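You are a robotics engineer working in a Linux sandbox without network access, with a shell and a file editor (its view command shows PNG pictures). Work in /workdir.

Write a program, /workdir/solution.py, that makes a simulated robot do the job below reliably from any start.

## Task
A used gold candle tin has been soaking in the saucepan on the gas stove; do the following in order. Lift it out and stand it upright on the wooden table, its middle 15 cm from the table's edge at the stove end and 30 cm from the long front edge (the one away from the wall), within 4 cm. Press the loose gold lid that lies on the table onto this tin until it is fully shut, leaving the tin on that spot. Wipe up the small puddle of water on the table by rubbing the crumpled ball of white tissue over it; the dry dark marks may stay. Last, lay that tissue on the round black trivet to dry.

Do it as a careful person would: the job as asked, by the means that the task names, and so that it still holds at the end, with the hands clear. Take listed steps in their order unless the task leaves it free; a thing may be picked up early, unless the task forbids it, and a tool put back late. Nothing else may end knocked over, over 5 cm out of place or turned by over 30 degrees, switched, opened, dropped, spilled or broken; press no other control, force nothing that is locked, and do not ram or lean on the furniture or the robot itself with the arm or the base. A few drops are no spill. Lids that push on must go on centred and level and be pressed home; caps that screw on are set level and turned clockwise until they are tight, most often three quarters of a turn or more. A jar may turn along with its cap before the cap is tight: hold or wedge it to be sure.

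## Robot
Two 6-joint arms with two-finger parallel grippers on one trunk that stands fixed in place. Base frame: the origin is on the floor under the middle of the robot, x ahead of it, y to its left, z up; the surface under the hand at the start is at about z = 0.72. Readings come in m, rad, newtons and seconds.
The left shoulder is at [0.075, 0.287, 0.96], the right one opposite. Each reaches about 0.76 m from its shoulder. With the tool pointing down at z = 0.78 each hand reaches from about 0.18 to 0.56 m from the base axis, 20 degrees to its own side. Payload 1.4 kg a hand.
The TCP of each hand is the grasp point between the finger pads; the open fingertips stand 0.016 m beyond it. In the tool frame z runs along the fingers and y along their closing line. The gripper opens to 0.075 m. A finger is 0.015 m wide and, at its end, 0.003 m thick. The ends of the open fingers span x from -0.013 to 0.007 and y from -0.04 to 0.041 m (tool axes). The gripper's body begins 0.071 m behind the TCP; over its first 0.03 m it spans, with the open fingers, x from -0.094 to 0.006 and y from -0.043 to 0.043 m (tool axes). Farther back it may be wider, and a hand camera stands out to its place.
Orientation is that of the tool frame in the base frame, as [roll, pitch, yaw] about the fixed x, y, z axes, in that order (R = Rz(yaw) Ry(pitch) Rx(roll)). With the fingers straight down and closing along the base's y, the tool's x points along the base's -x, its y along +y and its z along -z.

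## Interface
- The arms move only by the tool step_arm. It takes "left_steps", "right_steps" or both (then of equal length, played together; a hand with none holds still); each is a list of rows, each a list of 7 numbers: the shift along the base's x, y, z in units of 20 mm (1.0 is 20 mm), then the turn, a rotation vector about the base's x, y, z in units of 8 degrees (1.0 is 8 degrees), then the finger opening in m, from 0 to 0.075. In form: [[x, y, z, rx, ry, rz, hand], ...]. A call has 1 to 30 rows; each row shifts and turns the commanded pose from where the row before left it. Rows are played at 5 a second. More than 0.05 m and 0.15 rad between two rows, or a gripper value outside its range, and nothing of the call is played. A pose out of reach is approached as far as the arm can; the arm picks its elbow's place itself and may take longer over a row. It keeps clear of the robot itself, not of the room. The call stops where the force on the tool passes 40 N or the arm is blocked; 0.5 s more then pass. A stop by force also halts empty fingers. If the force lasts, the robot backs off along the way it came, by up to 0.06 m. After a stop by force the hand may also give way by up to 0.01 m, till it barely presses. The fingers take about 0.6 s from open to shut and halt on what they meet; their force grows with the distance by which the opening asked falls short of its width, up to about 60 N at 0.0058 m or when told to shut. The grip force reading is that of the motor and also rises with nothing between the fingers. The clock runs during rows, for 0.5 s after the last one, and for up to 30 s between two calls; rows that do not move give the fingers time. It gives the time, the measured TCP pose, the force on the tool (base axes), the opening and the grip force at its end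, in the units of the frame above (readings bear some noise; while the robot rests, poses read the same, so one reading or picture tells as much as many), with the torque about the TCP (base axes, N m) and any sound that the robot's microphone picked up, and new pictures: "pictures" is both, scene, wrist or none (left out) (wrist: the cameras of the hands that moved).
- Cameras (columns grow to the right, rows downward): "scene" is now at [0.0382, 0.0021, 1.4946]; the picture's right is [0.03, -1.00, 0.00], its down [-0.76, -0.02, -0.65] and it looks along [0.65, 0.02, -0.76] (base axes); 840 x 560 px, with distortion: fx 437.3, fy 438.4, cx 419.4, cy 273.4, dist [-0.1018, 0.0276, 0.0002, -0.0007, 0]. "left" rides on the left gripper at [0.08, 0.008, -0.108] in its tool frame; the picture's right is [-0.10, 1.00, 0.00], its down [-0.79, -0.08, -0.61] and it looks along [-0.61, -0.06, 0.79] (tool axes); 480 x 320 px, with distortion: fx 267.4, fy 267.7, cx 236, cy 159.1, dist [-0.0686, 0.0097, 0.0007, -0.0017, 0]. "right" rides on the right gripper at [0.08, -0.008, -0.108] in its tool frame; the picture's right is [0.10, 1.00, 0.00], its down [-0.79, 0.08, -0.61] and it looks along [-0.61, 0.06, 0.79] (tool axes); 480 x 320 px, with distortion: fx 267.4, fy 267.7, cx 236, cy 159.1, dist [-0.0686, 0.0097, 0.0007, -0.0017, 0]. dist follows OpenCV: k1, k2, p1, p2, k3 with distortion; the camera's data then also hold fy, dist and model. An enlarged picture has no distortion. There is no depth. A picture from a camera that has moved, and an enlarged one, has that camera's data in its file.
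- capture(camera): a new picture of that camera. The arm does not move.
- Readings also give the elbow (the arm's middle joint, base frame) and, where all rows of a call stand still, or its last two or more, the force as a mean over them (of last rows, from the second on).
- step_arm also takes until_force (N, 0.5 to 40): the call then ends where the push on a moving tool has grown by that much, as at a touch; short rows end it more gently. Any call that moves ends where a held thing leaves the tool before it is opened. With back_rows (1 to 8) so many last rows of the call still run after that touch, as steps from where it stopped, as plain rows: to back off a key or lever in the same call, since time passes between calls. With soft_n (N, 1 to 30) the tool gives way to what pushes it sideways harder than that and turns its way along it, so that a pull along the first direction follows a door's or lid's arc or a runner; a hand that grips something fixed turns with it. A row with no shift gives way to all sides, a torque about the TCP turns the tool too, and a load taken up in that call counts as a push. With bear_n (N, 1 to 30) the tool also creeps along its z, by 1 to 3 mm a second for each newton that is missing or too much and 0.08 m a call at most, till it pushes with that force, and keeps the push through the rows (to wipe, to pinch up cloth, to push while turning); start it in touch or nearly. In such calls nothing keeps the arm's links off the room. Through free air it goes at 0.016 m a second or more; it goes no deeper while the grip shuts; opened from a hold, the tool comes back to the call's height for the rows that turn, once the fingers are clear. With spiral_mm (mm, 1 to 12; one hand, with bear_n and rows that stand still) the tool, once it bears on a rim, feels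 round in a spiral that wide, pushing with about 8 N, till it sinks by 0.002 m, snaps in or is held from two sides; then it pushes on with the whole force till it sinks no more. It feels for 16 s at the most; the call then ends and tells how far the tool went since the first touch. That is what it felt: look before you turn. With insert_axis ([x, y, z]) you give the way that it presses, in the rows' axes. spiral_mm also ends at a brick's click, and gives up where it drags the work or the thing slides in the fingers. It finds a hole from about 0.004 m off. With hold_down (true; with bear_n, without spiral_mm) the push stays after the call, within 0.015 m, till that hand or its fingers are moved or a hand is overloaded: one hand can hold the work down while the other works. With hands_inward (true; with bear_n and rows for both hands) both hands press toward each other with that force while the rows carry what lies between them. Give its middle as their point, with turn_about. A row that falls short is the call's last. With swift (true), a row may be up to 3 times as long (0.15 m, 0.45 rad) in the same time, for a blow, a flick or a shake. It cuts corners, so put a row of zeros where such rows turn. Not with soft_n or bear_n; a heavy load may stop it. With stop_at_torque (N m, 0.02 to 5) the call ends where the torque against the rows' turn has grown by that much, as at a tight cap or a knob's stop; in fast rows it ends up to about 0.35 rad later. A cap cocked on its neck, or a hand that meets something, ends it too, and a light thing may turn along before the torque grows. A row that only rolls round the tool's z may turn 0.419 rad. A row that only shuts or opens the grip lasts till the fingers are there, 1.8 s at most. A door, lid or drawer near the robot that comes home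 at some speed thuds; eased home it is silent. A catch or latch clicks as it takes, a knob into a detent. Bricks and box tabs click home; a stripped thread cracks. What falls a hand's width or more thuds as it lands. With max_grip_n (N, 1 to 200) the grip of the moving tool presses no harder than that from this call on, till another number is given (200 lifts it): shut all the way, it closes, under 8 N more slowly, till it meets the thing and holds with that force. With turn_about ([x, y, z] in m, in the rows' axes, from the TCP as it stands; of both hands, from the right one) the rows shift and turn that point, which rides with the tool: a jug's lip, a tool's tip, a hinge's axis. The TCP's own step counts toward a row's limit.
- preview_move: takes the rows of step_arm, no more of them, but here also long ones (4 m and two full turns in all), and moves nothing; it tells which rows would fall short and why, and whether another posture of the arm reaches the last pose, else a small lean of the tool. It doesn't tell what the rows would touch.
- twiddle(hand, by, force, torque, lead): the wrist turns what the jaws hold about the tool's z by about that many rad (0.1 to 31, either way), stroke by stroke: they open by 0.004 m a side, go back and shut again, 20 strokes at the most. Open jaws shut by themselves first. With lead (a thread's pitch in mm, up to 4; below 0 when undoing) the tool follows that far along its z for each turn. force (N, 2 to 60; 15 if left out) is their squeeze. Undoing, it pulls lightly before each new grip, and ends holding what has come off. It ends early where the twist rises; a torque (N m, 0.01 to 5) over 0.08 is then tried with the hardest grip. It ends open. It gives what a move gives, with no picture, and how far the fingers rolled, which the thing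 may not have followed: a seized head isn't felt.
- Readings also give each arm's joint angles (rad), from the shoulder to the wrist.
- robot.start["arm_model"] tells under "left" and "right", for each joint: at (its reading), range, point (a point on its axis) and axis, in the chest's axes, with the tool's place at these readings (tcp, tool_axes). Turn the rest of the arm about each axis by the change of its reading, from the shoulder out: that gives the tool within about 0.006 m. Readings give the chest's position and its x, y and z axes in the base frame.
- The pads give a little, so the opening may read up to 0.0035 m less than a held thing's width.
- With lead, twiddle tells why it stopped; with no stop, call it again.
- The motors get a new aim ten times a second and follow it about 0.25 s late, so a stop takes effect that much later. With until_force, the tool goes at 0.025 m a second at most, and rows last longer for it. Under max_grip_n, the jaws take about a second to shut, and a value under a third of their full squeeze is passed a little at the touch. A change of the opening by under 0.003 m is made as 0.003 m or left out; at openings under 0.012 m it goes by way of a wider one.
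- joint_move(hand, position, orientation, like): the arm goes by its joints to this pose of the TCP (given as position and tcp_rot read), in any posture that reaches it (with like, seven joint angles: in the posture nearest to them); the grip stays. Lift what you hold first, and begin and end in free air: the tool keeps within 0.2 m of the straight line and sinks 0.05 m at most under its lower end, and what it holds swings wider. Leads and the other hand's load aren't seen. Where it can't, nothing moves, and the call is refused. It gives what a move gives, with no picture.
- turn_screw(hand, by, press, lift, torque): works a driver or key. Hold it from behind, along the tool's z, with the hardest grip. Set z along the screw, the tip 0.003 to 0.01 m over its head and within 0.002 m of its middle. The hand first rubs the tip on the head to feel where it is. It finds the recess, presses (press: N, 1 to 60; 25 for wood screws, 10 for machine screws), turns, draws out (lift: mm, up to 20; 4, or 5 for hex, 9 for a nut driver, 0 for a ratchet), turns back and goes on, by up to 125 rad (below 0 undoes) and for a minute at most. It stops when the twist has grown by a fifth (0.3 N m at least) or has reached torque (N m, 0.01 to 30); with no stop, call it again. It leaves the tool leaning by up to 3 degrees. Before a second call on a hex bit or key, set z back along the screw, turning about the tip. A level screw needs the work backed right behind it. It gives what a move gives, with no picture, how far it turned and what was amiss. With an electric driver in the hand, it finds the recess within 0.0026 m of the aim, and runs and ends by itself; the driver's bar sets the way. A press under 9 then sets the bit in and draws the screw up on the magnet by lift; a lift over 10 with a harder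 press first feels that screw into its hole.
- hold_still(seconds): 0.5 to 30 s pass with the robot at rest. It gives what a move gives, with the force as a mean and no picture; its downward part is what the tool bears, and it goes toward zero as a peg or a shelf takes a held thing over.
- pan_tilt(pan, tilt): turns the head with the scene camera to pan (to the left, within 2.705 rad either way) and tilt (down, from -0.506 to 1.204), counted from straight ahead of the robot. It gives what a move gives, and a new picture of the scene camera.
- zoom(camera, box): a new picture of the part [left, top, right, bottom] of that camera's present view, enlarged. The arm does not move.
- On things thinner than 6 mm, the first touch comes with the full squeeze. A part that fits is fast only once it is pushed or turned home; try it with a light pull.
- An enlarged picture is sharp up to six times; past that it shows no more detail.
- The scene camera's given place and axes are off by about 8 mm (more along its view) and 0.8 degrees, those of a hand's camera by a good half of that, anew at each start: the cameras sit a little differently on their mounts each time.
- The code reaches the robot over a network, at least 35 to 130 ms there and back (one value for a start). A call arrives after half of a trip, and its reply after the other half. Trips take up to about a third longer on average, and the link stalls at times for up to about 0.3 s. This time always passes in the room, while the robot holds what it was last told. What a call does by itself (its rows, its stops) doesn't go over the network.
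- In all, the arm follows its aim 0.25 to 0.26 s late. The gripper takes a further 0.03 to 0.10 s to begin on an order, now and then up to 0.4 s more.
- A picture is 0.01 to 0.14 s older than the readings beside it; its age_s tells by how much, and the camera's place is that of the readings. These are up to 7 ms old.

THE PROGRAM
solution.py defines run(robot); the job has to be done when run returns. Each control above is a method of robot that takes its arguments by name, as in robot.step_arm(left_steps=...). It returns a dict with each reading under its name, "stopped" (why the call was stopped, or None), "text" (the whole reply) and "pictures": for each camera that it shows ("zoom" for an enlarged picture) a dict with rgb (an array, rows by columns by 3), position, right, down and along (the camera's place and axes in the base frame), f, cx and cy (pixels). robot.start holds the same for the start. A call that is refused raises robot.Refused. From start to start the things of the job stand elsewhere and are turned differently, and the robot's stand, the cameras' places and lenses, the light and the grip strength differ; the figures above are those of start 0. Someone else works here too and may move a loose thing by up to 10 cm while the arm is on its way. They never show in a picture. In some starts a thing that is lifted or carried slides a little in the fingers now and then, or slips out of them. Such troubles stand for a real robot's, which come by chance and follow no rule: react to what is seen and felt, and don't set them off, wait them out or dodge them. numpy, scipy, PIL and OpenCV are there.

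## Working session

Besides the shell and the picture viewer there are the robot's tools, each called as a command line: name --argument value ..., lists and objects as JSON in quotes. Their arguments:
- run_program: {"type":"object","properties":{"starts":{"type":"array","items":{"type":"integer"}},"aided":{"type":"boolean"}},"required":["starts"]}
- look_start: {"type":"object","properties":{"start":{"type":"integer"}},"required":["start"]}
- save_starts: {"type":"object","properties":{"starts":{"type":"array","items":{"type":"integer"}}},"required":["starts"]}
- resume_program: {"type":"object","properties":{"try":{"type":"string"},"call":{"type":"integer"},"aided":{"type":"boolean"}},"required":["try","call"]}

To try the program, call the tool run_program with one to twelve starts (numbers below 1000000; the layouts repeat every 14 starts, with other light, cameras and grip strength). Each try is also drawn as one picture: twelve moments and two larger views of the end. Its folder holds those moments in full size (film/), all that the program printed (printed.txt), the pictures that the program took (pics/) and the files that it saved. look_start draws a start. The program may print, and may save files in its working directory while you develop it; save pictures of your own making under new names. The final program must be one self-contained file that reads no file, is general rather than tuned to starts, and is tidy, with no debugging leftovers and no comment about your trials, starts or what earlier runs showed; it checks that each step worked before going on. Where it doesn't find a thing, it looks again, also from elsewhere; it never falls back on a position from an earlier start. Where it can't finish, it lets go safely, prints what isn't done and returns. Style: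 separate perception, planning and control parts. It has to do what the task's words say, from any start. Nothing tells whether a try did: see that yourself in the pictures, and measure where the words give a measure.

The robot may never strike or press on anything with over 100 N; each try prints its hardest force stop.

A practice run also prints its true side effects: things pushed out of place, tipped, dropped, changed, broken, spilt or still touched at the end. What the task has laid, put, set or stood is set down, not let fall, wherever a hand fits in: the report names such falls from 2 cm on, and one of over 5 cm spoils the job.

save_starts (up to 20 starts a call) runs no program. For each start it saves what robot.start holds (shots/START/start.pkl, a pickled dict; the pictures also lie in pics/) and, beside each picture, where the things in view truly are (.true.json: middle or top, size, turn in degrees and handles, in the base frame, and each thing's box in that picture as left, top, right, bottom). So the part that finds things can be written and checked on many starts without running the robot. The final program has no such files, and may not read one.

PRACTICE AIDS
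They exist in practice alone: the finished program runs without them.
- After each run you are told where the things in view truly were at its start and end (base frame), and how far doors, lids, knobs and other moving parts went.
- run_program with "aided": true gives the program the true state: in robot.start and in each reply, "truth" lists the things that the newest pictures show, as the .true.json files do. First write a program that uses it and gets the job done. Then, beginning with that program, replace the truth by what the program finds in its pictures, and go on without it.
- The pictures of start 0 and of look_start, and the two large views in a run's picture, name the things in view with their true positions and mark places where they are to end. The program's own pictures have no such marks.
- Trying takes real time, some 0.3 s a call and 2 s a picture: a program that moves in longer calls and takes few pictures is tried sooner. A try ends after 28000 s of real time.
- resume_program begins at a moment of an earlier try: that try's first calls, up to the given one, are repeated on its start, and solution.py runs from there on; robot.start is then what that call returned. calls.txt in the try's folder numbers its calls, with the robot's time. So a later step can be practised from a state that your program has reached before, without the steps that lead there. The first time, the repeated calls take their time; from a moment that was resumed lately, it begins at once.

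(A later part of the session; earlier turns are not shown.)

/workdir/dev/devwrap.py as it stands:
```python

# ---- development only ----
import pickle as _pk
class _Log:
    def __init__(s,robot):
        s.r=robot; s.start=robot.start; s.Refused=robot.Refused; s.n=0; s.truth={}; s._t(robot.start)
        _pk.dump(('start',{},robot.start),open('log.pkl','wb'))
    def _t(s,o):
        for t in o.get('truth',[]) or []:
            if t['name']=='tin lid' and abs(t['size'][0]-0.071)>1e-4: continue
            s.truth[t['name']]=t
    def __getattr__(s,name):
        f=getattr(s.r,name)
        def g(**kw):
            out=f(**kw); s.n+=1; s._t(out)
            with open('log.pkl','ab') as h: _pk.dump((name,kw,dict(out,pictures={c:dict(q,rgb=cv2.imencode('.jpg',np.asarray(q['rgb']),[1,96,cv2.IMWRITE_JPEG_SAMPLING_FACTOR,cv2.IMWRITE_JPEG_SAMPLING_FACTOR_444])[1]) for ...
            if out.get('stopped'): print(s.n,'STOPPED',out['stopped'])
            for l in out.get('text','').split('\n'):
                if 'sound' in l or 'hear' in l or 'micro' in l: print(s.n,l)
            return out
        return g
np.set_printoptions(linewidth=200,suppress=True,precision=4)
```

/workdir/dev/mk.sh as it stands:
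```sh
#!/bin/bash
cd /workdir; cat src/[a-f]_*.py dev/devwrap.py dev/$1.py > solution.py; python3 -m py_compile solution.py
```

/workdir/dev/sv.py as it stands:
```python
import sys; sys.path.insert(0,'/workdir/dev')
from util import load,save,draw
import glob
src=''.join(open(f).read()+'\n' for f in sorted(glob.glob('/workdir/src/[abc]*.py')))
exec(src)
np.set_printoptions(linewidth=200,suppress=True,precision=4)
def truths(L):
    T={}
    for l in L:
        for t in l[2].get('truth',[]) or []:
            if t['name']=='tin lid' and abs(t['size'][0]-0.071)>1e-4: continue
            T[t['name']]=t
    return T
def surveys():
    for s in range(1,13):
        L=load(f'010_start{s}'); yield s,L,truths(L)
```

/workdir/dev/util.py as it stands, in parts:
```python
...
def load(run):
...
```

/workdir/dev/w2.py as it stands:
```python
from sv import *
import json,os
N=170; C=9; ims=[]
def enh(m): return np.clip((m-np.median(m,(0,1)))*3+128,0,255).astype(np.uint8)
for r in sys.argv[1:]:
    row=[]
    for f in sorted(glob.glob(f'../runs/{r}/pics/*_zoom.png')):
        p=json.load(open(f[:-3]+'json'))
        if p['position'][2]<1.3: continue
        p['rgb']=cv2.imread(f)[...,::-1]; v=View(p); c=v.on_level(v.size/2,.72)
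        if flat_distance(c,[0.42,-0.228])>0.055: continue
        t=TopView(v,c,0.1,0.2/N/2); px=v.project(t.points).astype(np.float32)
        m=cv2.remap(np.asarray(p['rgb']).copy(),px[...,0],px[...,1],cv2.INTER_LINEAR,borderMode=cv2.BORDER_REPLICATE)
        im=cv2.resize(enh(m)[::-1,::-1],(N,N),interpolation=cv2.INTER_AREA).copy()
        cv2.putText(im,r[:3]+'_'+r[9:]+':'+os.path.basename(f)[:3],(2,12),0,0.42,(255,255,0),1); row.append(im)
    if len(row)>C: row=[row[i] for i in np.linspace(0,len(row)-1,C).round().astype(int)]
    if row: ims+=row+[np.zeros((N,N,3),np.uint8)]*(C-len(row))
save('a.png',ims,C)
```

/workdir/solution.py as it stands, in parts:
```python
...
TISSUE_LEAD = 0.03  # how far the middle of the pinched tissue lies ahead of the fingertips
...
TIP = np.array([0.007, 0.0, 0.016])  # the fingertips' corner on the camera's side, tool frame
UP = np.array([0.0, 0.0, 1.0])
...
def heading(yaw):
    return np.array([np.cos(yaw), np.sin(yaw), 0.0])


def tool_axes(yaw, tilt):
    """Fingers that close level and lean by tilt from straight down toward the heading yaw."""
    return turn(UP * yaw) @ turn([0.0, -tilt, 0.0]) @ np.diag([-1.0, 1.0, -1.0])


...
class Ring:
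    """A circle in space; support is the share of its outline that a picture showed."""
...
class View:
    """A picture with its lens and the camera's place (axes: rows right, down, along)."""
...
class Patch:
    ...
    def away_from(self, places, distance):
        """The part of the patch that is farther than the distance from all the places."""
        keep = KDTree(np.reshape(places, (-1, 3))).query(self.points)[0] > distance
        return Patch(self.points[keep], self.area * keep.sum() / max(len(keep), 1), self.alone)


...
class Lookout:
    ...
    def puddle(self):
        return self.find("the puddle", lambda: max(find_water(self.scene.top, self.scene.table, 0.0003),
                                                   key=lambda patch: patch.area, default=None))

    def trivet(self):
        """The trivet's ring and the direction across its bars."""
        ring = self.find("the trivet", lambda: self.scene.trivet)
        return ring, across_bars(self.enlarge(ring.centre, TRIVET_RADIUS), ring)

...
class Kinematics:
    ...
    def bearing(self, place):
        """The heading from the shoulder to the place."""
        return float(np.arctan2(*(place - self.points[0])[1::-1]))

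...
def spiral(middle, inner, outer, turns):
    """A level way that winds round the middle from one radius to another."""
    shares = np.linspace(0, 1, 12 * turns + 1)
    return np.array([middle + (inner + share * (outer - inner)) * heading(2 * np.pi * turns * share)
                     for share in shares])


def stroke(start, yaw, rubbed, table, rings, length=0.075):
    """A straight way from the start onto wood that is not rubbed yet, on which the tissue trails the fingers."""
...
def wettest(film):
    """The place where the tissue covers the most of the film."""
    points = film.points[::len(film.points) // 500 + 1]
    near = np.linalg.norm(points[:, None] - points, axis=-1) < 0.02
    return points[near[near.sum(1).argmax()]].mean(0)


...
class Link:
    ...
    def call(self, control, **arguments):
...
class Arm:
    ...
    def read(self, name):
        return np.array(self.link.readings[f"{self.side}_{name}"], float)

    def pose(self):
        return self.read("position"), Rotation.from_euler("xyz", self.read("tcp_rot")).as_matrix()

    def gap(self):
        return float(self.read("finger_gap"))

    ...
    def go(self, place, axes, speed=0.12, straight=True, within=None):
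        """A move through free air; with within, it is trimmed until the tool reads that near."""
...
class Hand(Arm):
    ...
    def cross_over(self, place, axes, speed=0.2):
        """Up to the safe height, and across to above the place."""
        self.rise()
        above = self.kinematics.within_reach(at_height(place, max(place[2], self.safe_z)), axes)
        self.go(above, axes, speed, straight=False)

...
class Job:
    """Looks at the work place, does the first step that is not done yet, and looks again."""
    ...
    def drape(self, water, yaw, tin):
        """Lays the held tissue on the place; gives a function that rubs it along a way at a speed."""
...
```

```bash
cd /workdir; sed -n 604,686p solution.py; sed -n 920,1126p solution.py
```

```text
@dataclass
class Scene:
    """One picture of the whole work place and the large things in it."""
    view: View
    top: TopView
    table: Table
    pan: Pan
    trivet: Ring


class Lookout:
    """The scene camera. What one head pose does not show is looked for from the next."""

    HEAD_POSES = (-0.1, 1.0), (0.15, 1.05), (-0.35, 0.9)

    def __init__(self, link):
        self.link = link
        self.scene = None

    def survey(self, pan, tilt):
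        view = View(self.link.call("pan_tilt", pan=pan, tilt=tilt)["pictures"]["scene"])
        top = whole_top(view, TABLE_Z)
        saucepan = find_pan(view) or (self.scene and self.scene.pan)
        table = self.scene.table if self.scene else saucepan and find_table(top, saucepan)
        if table:
            self.scene = Scene(view, top, table, saucepan, find_trivet(view, table))
        return bool(table)

    def find(self, what, finder):
        for pose in self.HEAD_POSES:
            found = self.survey(*pose) and finder()
            if found:
                return found
        raise Setback(f"{what} is nowhere to be seen")

    def enlarge(self, centre, radius):
        box = self.scene.view.box_around(Ring(centre, UP, radius).points(8))
        return View(self.link.call("zoom", camera="scene", box=box)["pictures"]["zoom"])

    def first_ring(self, guesses):
        """The kind and ring of the first (kinds, place, doubt) that an enlarged picture bears out, or None."""
        for kinds, place, doubt in guesses:
            view = self.enlarge(place, doubt + 0.05)
            for kind in kinds:
                ring = fit_ring(view, kind.edges(view, place), Ring(place, UP, kind.radius), doubt, 0.025, 0.08)
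                ring.centre = view.on_level(view.project(ring.centre), place[2])
                if ring.support > 0.5 and looks_hollow(view, ring) == (kind is OPEN_TIN):
                    return kind, ring
        return None

    def search_round(self, places, kinds):
        """Guesses that cover the table as far round the places as a thing may have strayed."""
        shifts = sorted(product((-0.11, 0.0, 0.11), repeat=2), key=np.linalg.norm)
        tiles = [at_height(place[:2] + shift, TABLE_Z + kinds[0].height) for shift in shifts for place in places]
        return [(kinds, tile, 0.06) for tile in tiles if self.scene.table.holds(tile, -0.06)]

    def tin(self, last_known, may_be_lidded):
        """The tin's kind and ring, in the pan or on the table near where it was last known to be."""
        def guesses():
            in_pan = [OPEN_TIN], at_height(self.scene.pan.rim.centre, PAN_FLOOR_Z + TIN_HEIGHT), 0.055
            on_table = self.search_round(last_known, [LIDDED_TIN, OPEN_TIN] if may_be_lidded else [OPEN_TIN])
            return on_table[:1] + [in_pan] + on_table[1:] + self.search_round([in_pan[1]], [OPEN_TIN])
        return self.find("the tin", lambda: self.first_ring(guesses()))

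    def lid(self, last_known):
        def guesses():
            place = find_gold_disc(self.scene.view, self.scene.table)
            return ([] if place is None else [([LID], place, 0.025)]) + self.search_round(last_known, [LID])
        return self.find("the lid", lambda: self.first_ring(guesses()))[1]

    def tissue(self, near):
        """The tissue's outline, at the height at which it lies on the table or on the trivet."""
        def finder():
            table, trivet = self.scene.table, self.scene.trivet
            rough = find_tissue(whole_top(self.scene.view, TISSUE_Z), table, trivet, near)
            return rough and find_tissue(TopView(self.enlarge(rough.centre, 0.08), rough.centre, 0.16, 0.001),
                                         table, trivet, rough.centre)
        tissue = self.find("the tissue", finder)
        view, trivet = self.scene.view, self.scene.trivet
        raised = view.on_level(view.project(tissue.points), TISSUE_Z + TRIVET_HEIGHT)
        if trivet and flat_distance(raised.mean(0), trivet.centre) < TRIVET_RADIUS:
            tissue.points = raised
        return tissue
# ----------------------------------------------------------------------------------------------

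class Link:
    """The robot's controls, remembering the newest readings."""

    def __init__(self, robot):
        self.robot = robot
        self.readings = robot.start
        self.sounds = ""

    def call(self, control, **arguments):
        try:
            reply = getattr(self.robot, control)(**arguments)
        except self.robot.Refused as refusal:
            raise Setback(f"{control} was refused: {refusal}") from refusal
        self.sounds += str(reply.get("heard") or "")
        if "left_position" in reply:
            self.readings = reply
        return reply


class Arm:
    """One soft arm. Each joint trails its aim by a friction band, which is learnt and made up for."""

    ROW_SHIFT, ROW_TURN = 0.02, np.radians(8)
    BAND = np.array([0.002, 0.014, 0.010, 0.009, 0.003, 0.002])
    STIFFNESS = np.array([80.0, 80.0, 80.0, 40.0, 20.0, 20.0])
    LEAST_STEP = np.array([0.0004, 0.0008, 0.0012, 0.0015, 0.0015, 0.002])

    def __init__(self, link, side):
        self.link, self.side = link, side
        start = link.readings
        self.kinematics = Kinematics(start["arm_model"][side], np.array(start["chest position"]))
        self.aim = self.pose()
        self.sag, self.band = np.zeros(6), self.BAND.copy()
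        self.opening = OPEN
        place, axes = self.pose()
        camera = View(start["pictures"][side])
        self.lens = start["pictures"][side]
        self.camera_place, self.camera_axes = (camera.position - place) @ axes, camera.axes @ axes
        self.calibrated = False

    def read(self, name):
        return np.array(self.link.readings[f"{self.side}_{name}"], float)

    def pose(self):
        return self.read("position"), Rotation.from_euler("xyz", self.read("tcp_rot")).as_matrix()

    def gap(self):
        return float(self.read("finger_gap"))

    def joints(self):
        read = self.read("joint angles")[self.kinematics.moving]
        matched = self.kinematics.inverse(*self.pose(), read)
        return read if matched is None else matched

    def play(self, aims, **options):
        """Plays one row for each aimed pose; tells why the arm stopped, if it did."""
        rows = []
        for place, axes in aims:
            shift, swing = place - self.aim[0], rotvec(axes @ self.aim[1].T)
            parts = int(max(np.linalg.norm(shift) / 0.045, np.linalg.norm(swing) / 0.14)) + 1
            row = np.r_[shift / self.ROW_SHIFT, swing / self.ROW_TURN] / parts
            rows += [row.tolist() + [self.opening]] * parts
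            self.aim = place, axes
        for first in range(0, len(rows), 30):
            reply = self.link.call("step_arm", **{f"{self.side}_steps": rows[first:first + 30]}, **options)
            if reply["stopped"]:
                self.aim, self.sag = self.pose(), np.zeros(6)
                return reply["stopped"]
        return None

    def move(self, place, axes, speed=0.12, straight=True, free=True):
        """Takes the tool to the pose, on a straight line or else by the shortest way of its joints."""
        here, facing = self.pose()
        start = self.joints()
        goal = self.kinematics.inverse(place, axes, start) if straight else self.kinematics.solve(place, axes, 0.0)
        if goal is None:
            raise Setback(f"the {self.side} hand does not reach {place.round(3)}")
        swing = rotvec(axes @ facing.T)
        count = int(max(np.linalg.norm(place - here), 0.2 * np.linalg.norm(swing)) / (0.2 * speed)) + 1
        shares = np.linspace(0, 1, count + 1 + (count > 2))
        if count > 2:
            shares = 0.5 * shares + 0.25 * (1 - np.cos(np.pi * shares))
        path = [start]
        for share in shares[1:]:
            point = start + share * (goal - start)
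            if straight:
                exact = self.kinematics.inverse(here + share * (place - here), turn(share * swing) @ facing, point)
                point = point if exact is None else exact
            path.append(point)
        return self.follow(path, free)

    def trace(self, corners, axes, speed):
        """Takes the tool through the places at an even speed without a halt, turning it to the axes on the way."""
        here, facing = self.pose()
        corners = np.vstack([here, corners])
        lengths = np.r_[0, np.cumsum(np.linalg.norm(np.diff(corners, axis=0), axis=1))]
        swing = rotvec(axes @ facing.T)
        path = [self.joints()]
        for share in np.linspace(0, 1, int(lengths[-1] / (0.2 * speed)) + 2)[1:]:
            place = np.array([np.interp(share * lengths[-1], lengths, column) for column in corners.T])
            path.append(self.kinematics.inverse(place, turn(share * swing) @ facing, path[-1]))
            if path[-1] is None:
                raise Setback(f"the {self.side} hand does not reach {place.round(3)}")
        stopped = self.follow(path, False)
        if stopped:
            raise Setback(f"the {self.side} arm stopped: {stopped}")

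    def follow(self, path, free):
        """Plays the joint angles, each joint led by its friction; a move in free air teaches that friction."""
        steps = np.diff(path, axis=0)
        ways = np.sign(steps) * (np.abs(steps) * len(steps) > self.LEAST_STEP)
        aims = np.array(path) + self.sag + self.band * np.vstack([ways[:1], ways])
        stopped = self.play([self.kinematics.forward(aim)[:2] for aim in aims])
        if free and not stopped:
            self.learn_friction(aims[-1], path[0], ways[-1], steps[-1] * len(steps))
        return stopped

    def learn_friction(self, aim, start, ways, pace):
        reached = self.joints()
        surprise = aim - reached - self.sag - self.band * ways
        slid = ((reached - start) * ways > 0.003) & (np.abs(pace) > 0.003)
        short = (surprise * ways > 0) & (ways != 0)
        surprise = np.clip(surprise, -0.03, 0.03) * np.where(slid, 1.0, 0.5 * short)
        self.sag += 0.35 * surprise
        self.band = np.clip(self.band + 0.1 * surprise * ways, 0.3 * self.BAND, 2.5 * self.BAND)

    def go(self, place, axes, speed=0.12, straight=True, within=None):
        """A move through free air; with within, it is trimmed until the tool reads that near."""
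        for _ in range(4):
            stopped = self.move(place, axes, speed, straight)
            if stopped:
                raise Setback(f"the {self.side} arm stopped: {stopped}")
            if within is None or np.linalg.norm(self.pose()[0] - place) < within:
                return

    def lift(self, height, speed=0.05):
        """Straight up; where the arm is too short for that, the last part leans back toward the shoulder."""
        place, axes = self.pose()
        top = self.kinematics.within_reach(place + height * UP, axes)
        if flat_distance(top, place) > 0.004:
            self.go(self.kinematics.within_reach(place + 0.7 * height * UP, axes), axes, speed)
        self.go(top, axes, speed)

    def touch_down(self, depth):
        """Lowers the tool in small steps until it rests on something, and takes the load off it."""
        start, axes = self.pose()
        heights, unloaded = [start[2]], self.read("ft_force")[2]
        for drop in np.arange(0.008, depth + 0.016, 0.004):
            stopped = self.move(start - UP * drop, axes, 0.03, free=False)
            heights.append(self.pose()[0][2])
            if stopped:
                raise Setback(f"the {self.side} arm stopped: {stopped}")
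            lag = heights[-1] - (start[2] - drop)
            stalled = len(heights) > 3 and heights[-4] - heights[-1] < 0.003 and lag > 0.008
            if stalled or (self.read("ft_force")[2] - unloaded > 12 and lag > 0.005):
                self.relax()
                return
        raise Setback(f"the {self.side} hand felt nothing under it")

    def bearing_aim(self, joints, force):
        """The aim with which the tool, resting on something at these joints, pushes with the force."""
        torques = self.kinematics.forward(joints)[2][:3].T @ force
        stretch = torques / self.STIFFNESS
        return self.kinematics.forward(joints + self.sag + stretch + np.clip(stretch, -self.band, self.band))[:2]

    def relax(self):
        """Takes the load off the joints without moving the tool."""
        self.play([self.kinematics.forward(self.joints() + self.sag)[:2]])

    def fingers(self, opening, **options):
        self.opening = opening
        self.play([self.aim] * 4, **options)
        return self.gap()

    def settled_gap(self):
        """The opening once the fingers have come to rest."""
        for _ in range(6):
            if abs(self.gap() - self.fingers(self.opening)) < 0.0003:
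                break
        return self.gap()

    def mounted(self, picture):
        place, axes = self.pose()
        return View(picture, place + axes @ self.camera_place, self.camera_axes @ axes.T)

    def look(self, points=None, margin=0.3):
        """The hand camera's picture, enlarged round the points if any are given."""
        if points is None:
            return self.mounted(self.link.call("capture", camera=self.side)["pictures"][self.side])
        box = self.mounted(self.lens).box_around(points, margin)
        return self.mounted(self.link.call("zoom", camera=self.side, box=box)["pictures"]["zoom"])

    def calibrate_camera(self):
        """Finds how the hand camera sits on its mount, from the open fingertips."""
        place, axes = self.pose()
        corners = np.array([[x, y, TIP[2]] for x in (0.02, -0.016) for y in (-0.058, 0.058)])
        view = self.look(place + corners @ axes.T, 0.0)
        view.position, view.axes = self.camera_place, self.camera_axes
        found = camera_from_fingertips(view, self.gap())
        if found is not None and np.linalg.norm(found - self.camera_place) < 0.018:
            self.camera_place, self.calibrated = found, True
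        return self.calibrated
```

```bash
cd /workdir/dev; python3 w2.py 049_start18 049_start32 050_start18 051_start18 055_start18 055_start32 056_start18 060_start18 060_start32; tail -3 w2.py; for r in 055_start18 055_start32; do echo == $r; grep -i -e film -e area -e cm ../runs/$r/printed.txt | cut -c1-160 | head -20; done; cat k7.py | head -60; cat j1.py | head -40
```

```text
    if len(row)>C: row=[row[i] for i in np.linspace(0,len(row)-1,C).round().astype(int)]
    if row: ims+=row+[np.zeros((N,N,3),np.uint8)]*(C-len(row))
save('a.png',ims,C)
== 055_start18
The soaked tissue leaves drops and a thin film on 15 square cm
== 055_start32
The soaked tissue leaves drops and a thin film on 18 square cm
exec(open('/workdir/dev/rs.py').read())
def run(robot):
    job=resume(robot,[('049_start18',58)],[0.0204,-0.0153,-0.0021]); hand,lo,W,r=job.right,job.lookout,job.puddle.centre,np.radians
    tin=Ring(np.array([0.6,0.1,0.77]),UP,0.03); yaw=hand.kinematics.bearing(W); H=heading(yaw); S=heading(yaw+np.pi/2); ax=tool_axes(yaw,r(35)); T=ax@TIP
    def truth(): hand.look(); return np.array(_b.truth['crumpled tissue']['centre'])
    def film(tag):
        hand.cross_over(W+0.2*heading(yaw-1.1),tool_axes(yaw,r(12))); lo.enlarge(hand.pose()[0]-hand.offset-0.03*UP,0.06); f=lo.film(W,tin); note('film',tag,round(f.area*1e4,1)); return f
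    G=at_height(truth(),0.72+hand.offset[2])-T
    hand.fingers(0.065); hand.go(G+0.02*UP,ax,0.06); hand.go(G+0.004*UP,ax,0.04); hand.touch_down(0.02); G[2]=hand.pose()[0][2]; hand.fingers(0.014)
    D=G-0.09*S-0.06*H; hand.trace([D],ax,0.06); hand.look()
    note('gap',hand.fingers(0.0,max_grip_n=200),hand.read('grip_force')); job.link.call('hold_still',seconds=4); hand.look(); hand.lift(0.03); job.link.call('hold_still',seconds=10); hand.look(); note('gap',hand.gap(),hand.read('grip_force'))
    film('squeezed')
    ax=tool_axes(yaw,r(5)); T=ax@[0,0,0.016]; D=W+hand.offset-0.07*H+0.02*S-T
    hand.travel(D+0.008*UP,ax); hand.fingers(0.04); hand.lift(0.04); hand.fingers(0.0); c=truth(); D=at_height(c-T,D[2])
    hand.go(D+0.02*UP,ax,0.05); hand.move(D-0.004*UP,ax,0.03,free=False); hand.play([hand.bearing_aim(hand.joints(),-22*UP)]*25); note('press',hand.pose()[0]-D,hand.read('ft_force')); hand.look()
    hand.relax(); hand.trace([D-0.06*S-0.008*UP],ax,0.04); hand.relax(); hand.lift(0.04); film('pressed')
def note(*a):
    print(_b.n,'t=%.0f'%_job.link.readings['time'],*a,file=open('notes.txt','a'))
    if a[0] in('end',): print(_b.n,*a)
STOP_AFTER_LID=False
def tissue_truth(hand,aim):
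    if _b.truth.get('crumpled tissue'):
        hand.look(); t=_b.truth['crumpled tissue']; F=turn(UP*hand.kinematics.bearing(aim)); note('    tissue-tcp',((t['centre']-hand.pose()[0])@F*1e3).round(),'-aim',((t['centre']-aim)@F*1e3).round(),'open',t['lies_open'],'z',hand.pose()[0][2],hand.gap())
def probe(hand,held,rim,F,tag):
    l=held.in_base(*hand.pose()); est=(l.centre-l.normal*LID_HEIGHT-rim.centre)@(align(UP,rim.normal)@F)*1e3
    if 'used tin' in _b.truth:
        if tag=='hover': hand.look(np.r_[rim.points(12),l.points(12)],0.15)
        a,t=_b.truth['tin lid'],_b.truth['used tin']
        note('   ',tag,'est',est.round(1),'true',((np.array(a['centre'])-t['centre']-UP*0.033)@F*1e3).round(1),'tilt',a['tilt'],t['tilt'],'tin',t['centre'][:2],'lean',np.degrees(angle_between(l.normal,rim.normal)).round(1),'sup',round(held.support,2))
    else: note('   ',tag,'est',est.round(1))
_s=Hand.sight
def _sight(self,kind,ring,doubt,lean,least,view=None):
    f=_s(self,kind,ring,doubt,lean,0,view)
    if view is None or f.support<least: note('  sight',kind.name,f.centre,np.degrees(f.normal[:2]).round(1),'sup',round(f.support,2),'moved',((f.centre-ring.centre)*1e3).round(1),'tool',(f.in_tool(*self.pose()).centre*1e3).round(1))
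    if f.support<least: raise Setback(f"the {kind.name} is not where the {self.side} hand expects it")
    return f
Hand.sight=_sight
_c=Arm.calibrate_camera
def _cal(self):
    o=self.camera_place; r=_c(self); note('calib',self.side,r,((self.camera_place-o)*1e3).round(1)); return r
Arm.calibrate_camera=_cal
def run(robot):
    global _b,_job
    _b=_Log(robot); _job=Job(_b); _job.run(); note('end',len(_job.rubbed),_job.link.sounds)
```

save_starts --starts '[111,109]'

```text
shots/111: start.pkl, pics/000_scene.true.json, pics/000_right.true.json, pics/000_left.true.json
shots/109: start.pkl, pics/000_scene.true.json, pics/000_right.true.json, pics/000_left.true.json
```

View /workdir/dev/a.png

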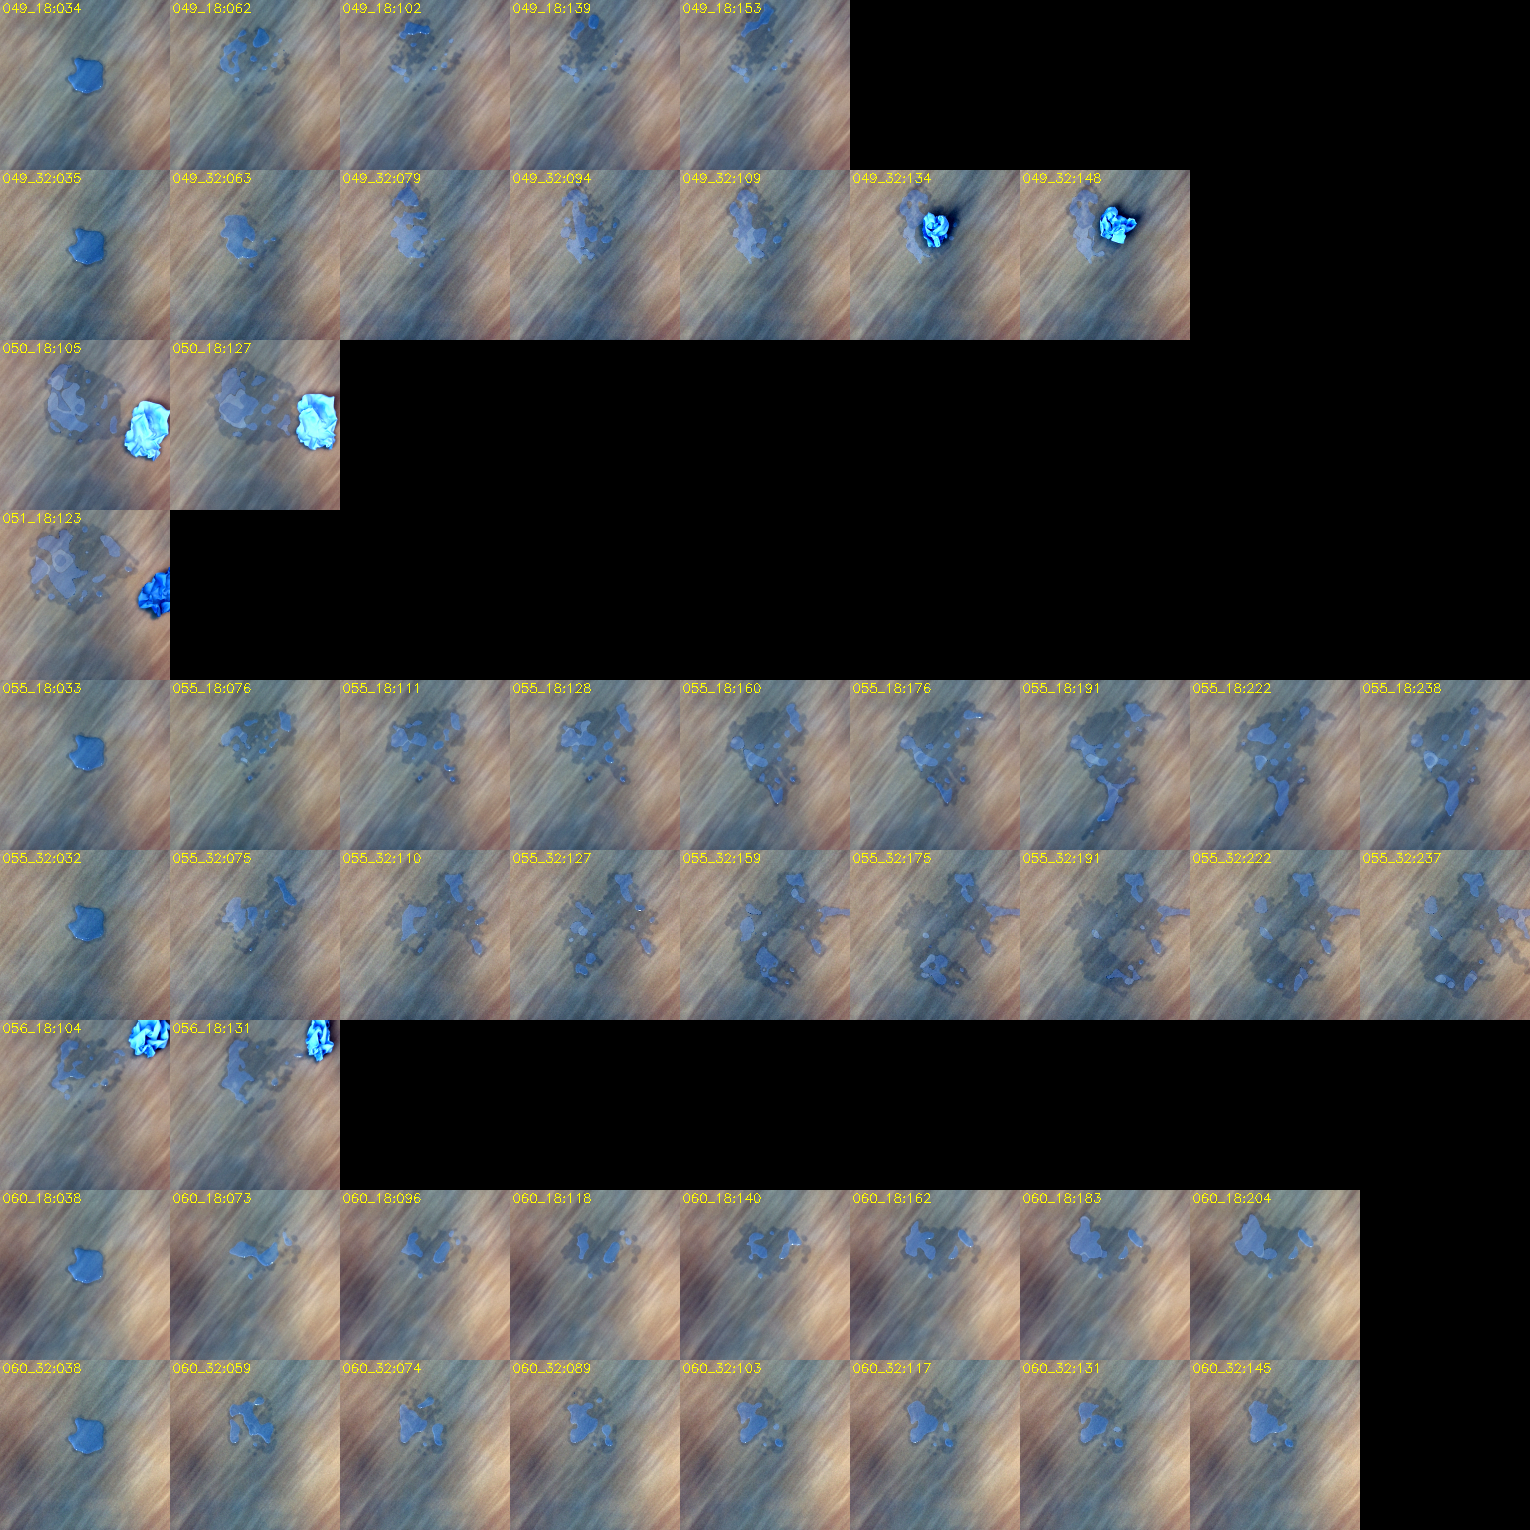

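```bash
cd /workdir/dev; cat > n1.py <<'E'
exec(open('/workdir/dev/j1.py').read())
import json,types
def _pic(run,name):
    p=json.load(open(f'/workdir/runs/{run}/pics/{name}.json')); p['rgb']=cv2.imread(f'/workdir/runs/{run}/pics/{name}.png')[...,::-1].copy(); return p
def rebuild(robot,now,start,run,scene,drape):
    global _b,_job
    _b=robot; _b.start=_pk.load(open(f'/workdir/shots/{start}/start.pkl','rb'))
    job=_job=Job(_b); hand,lo=job.right,job.lookout
    pic=_pic(run,scene); lo.link=types.SimpleNamespace(call=lambda *a,**k:{'pictures':{'scene':pic}}); job.puddle=lo.puddle(); lo.link=job.link; job.trivet=lo.scene.trivet
    v=View(_pic(run,drape)); axes=(np.linalg.inv(hand.camera_axes)@v.axes).T; place=v.position-axes@hand.camera_place
    W=job.puddle.centre; yaw=hand.kinematics.bearing(W)
    hand.offset=place-(W-TISSUE_LEAD*heading(yaw)-tool_axes(yaw,job.RUBBING_TILT)@TIP)
    if now:
        job.link.readings=now
        for h in (job.left,hand): h.aim=h.pose()
    hand.opening=0.0
    return job
def run(robot):
    now=robot.start
    job=rebuild(_Log(robot),now,111,'065_start111','186_scene','214_right'); hand,lo,W=job.right,job.lookout,job.puddle.centre
    tin=Ring(np.array([0.45,-0.09,0.775]),UP,0.0355); yaw=hand.kinematics.bearing(W); job.rubbed=[spiral(W,0.004,0.018,3)]
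    def film(tag):
        hand.cross_over(W+0.2*heading(yaw-1.1),tool_axes(yaw,job.RUBBING_TILT)); f=lo.film(W,tin); print(_b.n,round(job.link.readings['time']),tag,'film',round(f.area*1e4,1),'gap',hand.gap()); return f
    for d in (0.05,-0.05,0.05,-0.05): p,a=hand.pose(); hand.go(p+d*UP+[0,d/2,0],a,0.08)
    f=film('begin')
    for k in range(7):
        drops=f.away_from(job.stroked[-2:],0.02)
        if drops.area<0.00003: break
        s=wettest(drops); job.stroked.append(s)
        if k==0: keep,job.rubbed=job.rubbed,[]
        rub=job.drape(s,yaw,tin)
        if k==0: job.rubbed=keep
        if k<4: rub(spiral(s,0.004,0.010,3),0.006)
        else: job.link.call('hold_still',seconds=3); rub(stroke(s,yaw,job.rubbed,lo.scene.table,[tin,job.trivet]),job.STROKE_SPEED)
        f=film('circles' if k<4 else 'stroke')
E
./mk.sh n1; cd /tmp; python3 - <<'E'
import sys,types; sys.path.insert(0,'/workdir')
import solution as S
job=S.rebuild(types.SimpleNamespace(),None,111,'065_start111','186_scene','214_right'); print(job.right.offset,job.puddle.centre,job.puddle.area,job.trivet.centre)
E
```

```text
[-0.0312  0.0176  0.0009] [ 0.4478 -0.2419  0.72  ] 0.0013599999999999999 [ 0.55  -0.384  0.738]
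```

resume_program --try "065_start111" --call 238 --aided true

```text
start 111: the program crashed; ended at 466 s after 0 calls; force stops 0; side effects: tissue wad is still touched; picture: runs/067_start111/film.png
truly, at the start (base frame, m): used tin middle [0.389, 0.233, 0.775], turned -45.0 degrees; table middle top [0.601, -0.177, 0.72], turned -45.0 degrees; crumpled tissue middle [0.658, -0.157, 0.729], its own corners [[0.613, -0.15, 0.726], [0.663, -0.19, 0.72], [0.699, -0.158, 0.72], [0.656, -0.124, 0.721]], 61% lying open; trivet top [0.522, -0.368, 0.738], turned 44.0 degrees; saucepan middle [0.431, 0.176, 0.785], turned -57.0 degrees; trivet middle [0.522, -0.368, 0.729], turned 44.0 degrees; tin lid middle [0.58, -0.042, 0.726], turned -45.0 degrees; gas knob middle [0.272, 0.213, 0.644], turned to -0.0 degrees (shut 0.0, open -120.0); pen cap middle [0.623, 0.198, 0.724], turned -108.0 degrees; lighter middle [0.69, -0.062, 0.726], turned -15.0 degrees; bottle cap middle [0.692, 0.158, 0.772], turned -37.0 degrees; tin lid middle [0.677, 0.226, 0.769], turned -47.0 degrees; tin lid middle [0.704, 0.103, 0.769], turned -51.0 degrees; fineliner pen middle [0.66, 0.187, 0.724], turned -108.0 degrees; oil bottle middle [0.692, 0.158, 0.749], turned -37.0 degrees; candle tin middle [0.677, 0.226, 0.747], turned -47.0 degrees
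truly, at the end (base frame, m): used tin middle [0.45, -0.09, 0.747], turned -81.0 degrees; table middle top [0.601, -0.177, 0.72], turned -45.0 degrees; crumpled tissue middle [0.583, -0.402, 0.827], its own corners [[0.563, -0.403, 0.837], [0.569, -0.416, 0.828], [0.598, -0.42, 0.806], [0.574, -0.383, 0.826]], 22% lying open; trivet top [0.522, -0.368, 0.738], turned 44.0 degrees; trivet middle [0.522, -0.368, 0.729], turned 44.0 degrees; tin lid middle [0.45, -0.09, 0.77], turned -50.0 degrees; scale power button middle [0.842, -0.195, 0.744], slid to -0.0 (shut 0.0, open 0.001); saucepan middle [0.431, 0.176, 0.785], turned -57.0 degrees; probe thermometer middle [0.847, -0.704, 0.728], turned -44.0 degrees; lighter middle [0.69, -0.062, 0.726], turned -15.0 degrees; paper tissue middle [0.921, -0.334, 0.72], its own corners [[0.86, -0.375, 0.72], [0.958, -0.396, 0.72], [0.981, -0.293, 0.72], [0.883, -0.271, 0.72]], 100% lying open; notebook cover middle [0.939, -0.39, 0.726], turned to -0.0 degrees (shut 0.0, open 178.0); notebook middle [0.939, -0.39, 0.723], turned -30.0 degrees; kitchen scale middle [0.87, -0.136, 0.741], turned -38.0 degrees; rag middle [0.937, -0.229, 0.73], its own corners [[0.882, -0.238, 0.724], [0.939, -0.267, 0.722], [0.988, -0.226, 0.725], [0.941, -0.18, 0.726]], 54% lying open; wooden stick middle [0.835, -0.08, 0.765], turned -63.0 degrees
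truly, parts that move: gas knob turns from 0 (shut) to -120 (open) degrees: -0 at the start, -0 to -0 on the way, -0 at the end; scale power button slides from 0 (shut) to 1 (open) mm: -0 at the start, -0 to -0 on the way, -0 at the end; scale tare button slides from 0 (shut) to 1 (open) mm: -0 at the start, -0 to -0 on the way, -0 at the end; scale light button slides from 0 (shut) to 1 (open) mm: -0 at the start, -0 to -0 on the way, -0 at the end; notebook cover turns from 0 (shut) to 178 (open) degrees: -0 at the start, -0 to -0 on the way, -0 at the end
Traceback (most recent call last):
  File "solution.py", line 1641, in run
    for d in (0.05,-0.05,0.05,-0.05): p,a=hand.pose(); hand.go(p+d*UP+[0,d/2,0],a,0.08)
                                                       ~~~~~~~^^^^^^^^^^^^^^^^^^^^^^^^^
  File "solution.py", line 1052, in go
    stopped = self.move(place, axes, speed, straight)
  File "solution.py", line 999, in move
    raise Setback(f"the {self.side} hand does not reach {place.round(3)}")
<run_path>.Setback: the right hand does not reach [ 0.566 -0.379  0.895]
```

```bash
cd /workdir/dev; python3 - <<'E'
s=open('n1.py').read()
s=s.replace("for d in (0.05,-0.05,0.05,-0.05): p,a=hand.pose(); hand.go(p+d*UP+[0,d/2,0],a,0.08)","for d in ([-0.08,0,0],[-0.02,0.02,0.03],[0.03,-0.02,-0.03],[-0.03,0.02,0.01]): p,a=hand.pose(); hand.go(p+np.array(d),a,0.08)")
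open('n1.py','w').write(s)
E
./mk.sh n1; grep -n "for d in" n1.py; md5sum final_8ecc.py.txt
```

```text
24:    for d in ([-0.08,0,0],[-0.02,0.02,0.03],[0.03,-0.02,-0.03],[-0.03,0.02,0.01]): p,a=hand.pose(); hand.go(p+np.array(d),a,0.08)
8ecc3eeeebf935e4bb82c908b9d0e369  final_8ecc.py.txt
```

resume_program --try "065_start111" --call 238 --aided true

```text
start 111: the program crashed; ended at 733 s after 104 calls; force stops 1, the hardest at 60 N; side effects: tissue wad is still touched; picture: runs/068_start111/film.png
truly, at the start (base frame, m): used tin middle [0.389, 0.233, 0.775], turned -45.0 degrees; table middle top [0.601, -0.177, 0.72], turned -45.0 degrees; crumpled tissue middle [0.658, -0.157, 0.729], its own corners [[0.613, -0.15, 0.726], [0.663, -0.19, 0.72], [0.699, -0.158, 0.72], [0.656, -0.124, 0.721]], 61% lying open; trivet top [0.522, -0.368, 0.738], turned 44.0 degrees; saucepan middle [0.431, 0.176, 0.785], turned -57.0 degrees; trivet middle [0.522, -0.368, 0.729], turned 44.0 degrees; tin lid middle [0.58, -0.042, 0.726], turned -45.0 degrees; gas knob middle [0.272, 0.213, 0.644], turned to -0.0 degrees (shut 0.0, open -120.0); pen cap middle [0.623, 0.198, 0.724], turned -108.0 degrees; lighter middle [0.69, -0.062, 0.726], turned -15.0 degrees; bottle cap middle [0.692, 0.158, 0.772], turned -37.0 degrees; tin lid middle [0.677, 0.226, 0.769], turned -47.0 degrees; tin lid middle [0.704, 0.103, 0.769], turned -51.0 degrees; fineliner pen middle [0.66, 0.187, 0.724], turned -108.0 degrees; oil bottle middle [0.692, 0.158, 0.749], turned -37.0 degrees; candle tin middle [0.677, 0.226, 0.747], turned -47.0 degrees
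truly, at the end (base frame, m): used tin middle [0.45, -0.09, 0.747], turned -81.0 degrees; table middle top [0.601, -0.177, 0.72], turned -45.0 degrees; crumpled tissue middle [0.31, -0.196, 0.725], its own corners [[0.29, -0.196, 0.731], [0.297, -0.209, 0.721], [0.329, -0.214, 0.723], [0.301, -0.177, 0.721]], 24% lying open; trivet top [0.522, -0.368, 0.738], turned 44.0 degrees; tin lid middle [0.45, -0.09, 0.77], turned -50.0 degrees; trivet middle [0.522, -0.368, 0.729], turned 44.0 degrees; saucepan middle [0.431, 0.176, 0.785], turned -57.0 degrees; lighter middle [0.69, -0.062, 0.726], turned -15.0 degrees; gas knob middle [0.272, 0.213, 0.644], turned to -0.0 degrees (shut 0.0, open -120.0)
truly, parts that move: gas knob turns from 0 (shut) to -120 (open) degrees: -0 at the start, -0 to -0 on the way, -0 at the end; scale power button slides from 0 (shut) to 1 (open) mm: -0 at the start, -0 to -0 on the way, -0 at the end; notebook cover turns from 0 (shut) to 178 (open) degrees: -0 at the start, -0 to -0 on the way, -0 at the end
6 475 begin film 19.9 gap 0.0022
24 517 circles film 15.5 gap 0.0022
37 554 circles film 23.5 gap 0.0022
50 587 circles film 24.0 gap 0.0022
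63 624 circles film 23.9 gap 0.0022
77 662 stroke film 28.5 gap 0.0022
91 699 stroke film 22.7 gap 0.0022
104 STOPPED stopped in row 3 (right hand): the force on the tool passed its limit at 60 N (the readings are from after the stop); the commanded pose is now the measured one
Traceback (most recent call last):
  File "solution.py", line 1652, in run
    f=film('circles' if k<4 else 'stroke')
  File "solution.py", line 1640, in film
    hand.cross_over(W+0.2*heading(yaw-1.1),tool_axes(yaw,job.RUBBING_TILT)); f=lo.film(W,tin); print(_b.n,round(job.link.readings['time']),tag,'film',round(f.area*1e4,1),'gap',hand.gap()); return f
    ~~~~~~~~~~~~~~~^^^^^^^^^^^^^^^^^^^^^^^^^^^^^^^^^^^^^^^^^^^^^^^^^^^^^^^^
  File "solution.py", line 1150, in cross_over
    self.go(above, axes, speed, straight=False)
    ~~~~~~~^^^^^^^^^^^^^^^^^^^^^^^^^^^^^^^^^^^^
  File "solution.py", line 1054, in go
    raise Setback(f"the {self.side} arm stopped: {stopped}")
<run_path>.Setback: the right arm stopped: stopped in row 3 (right hand): the force on the tool passed its limit at 60 N (the readings are from after the stop); the commanded pose is now the measured one
```

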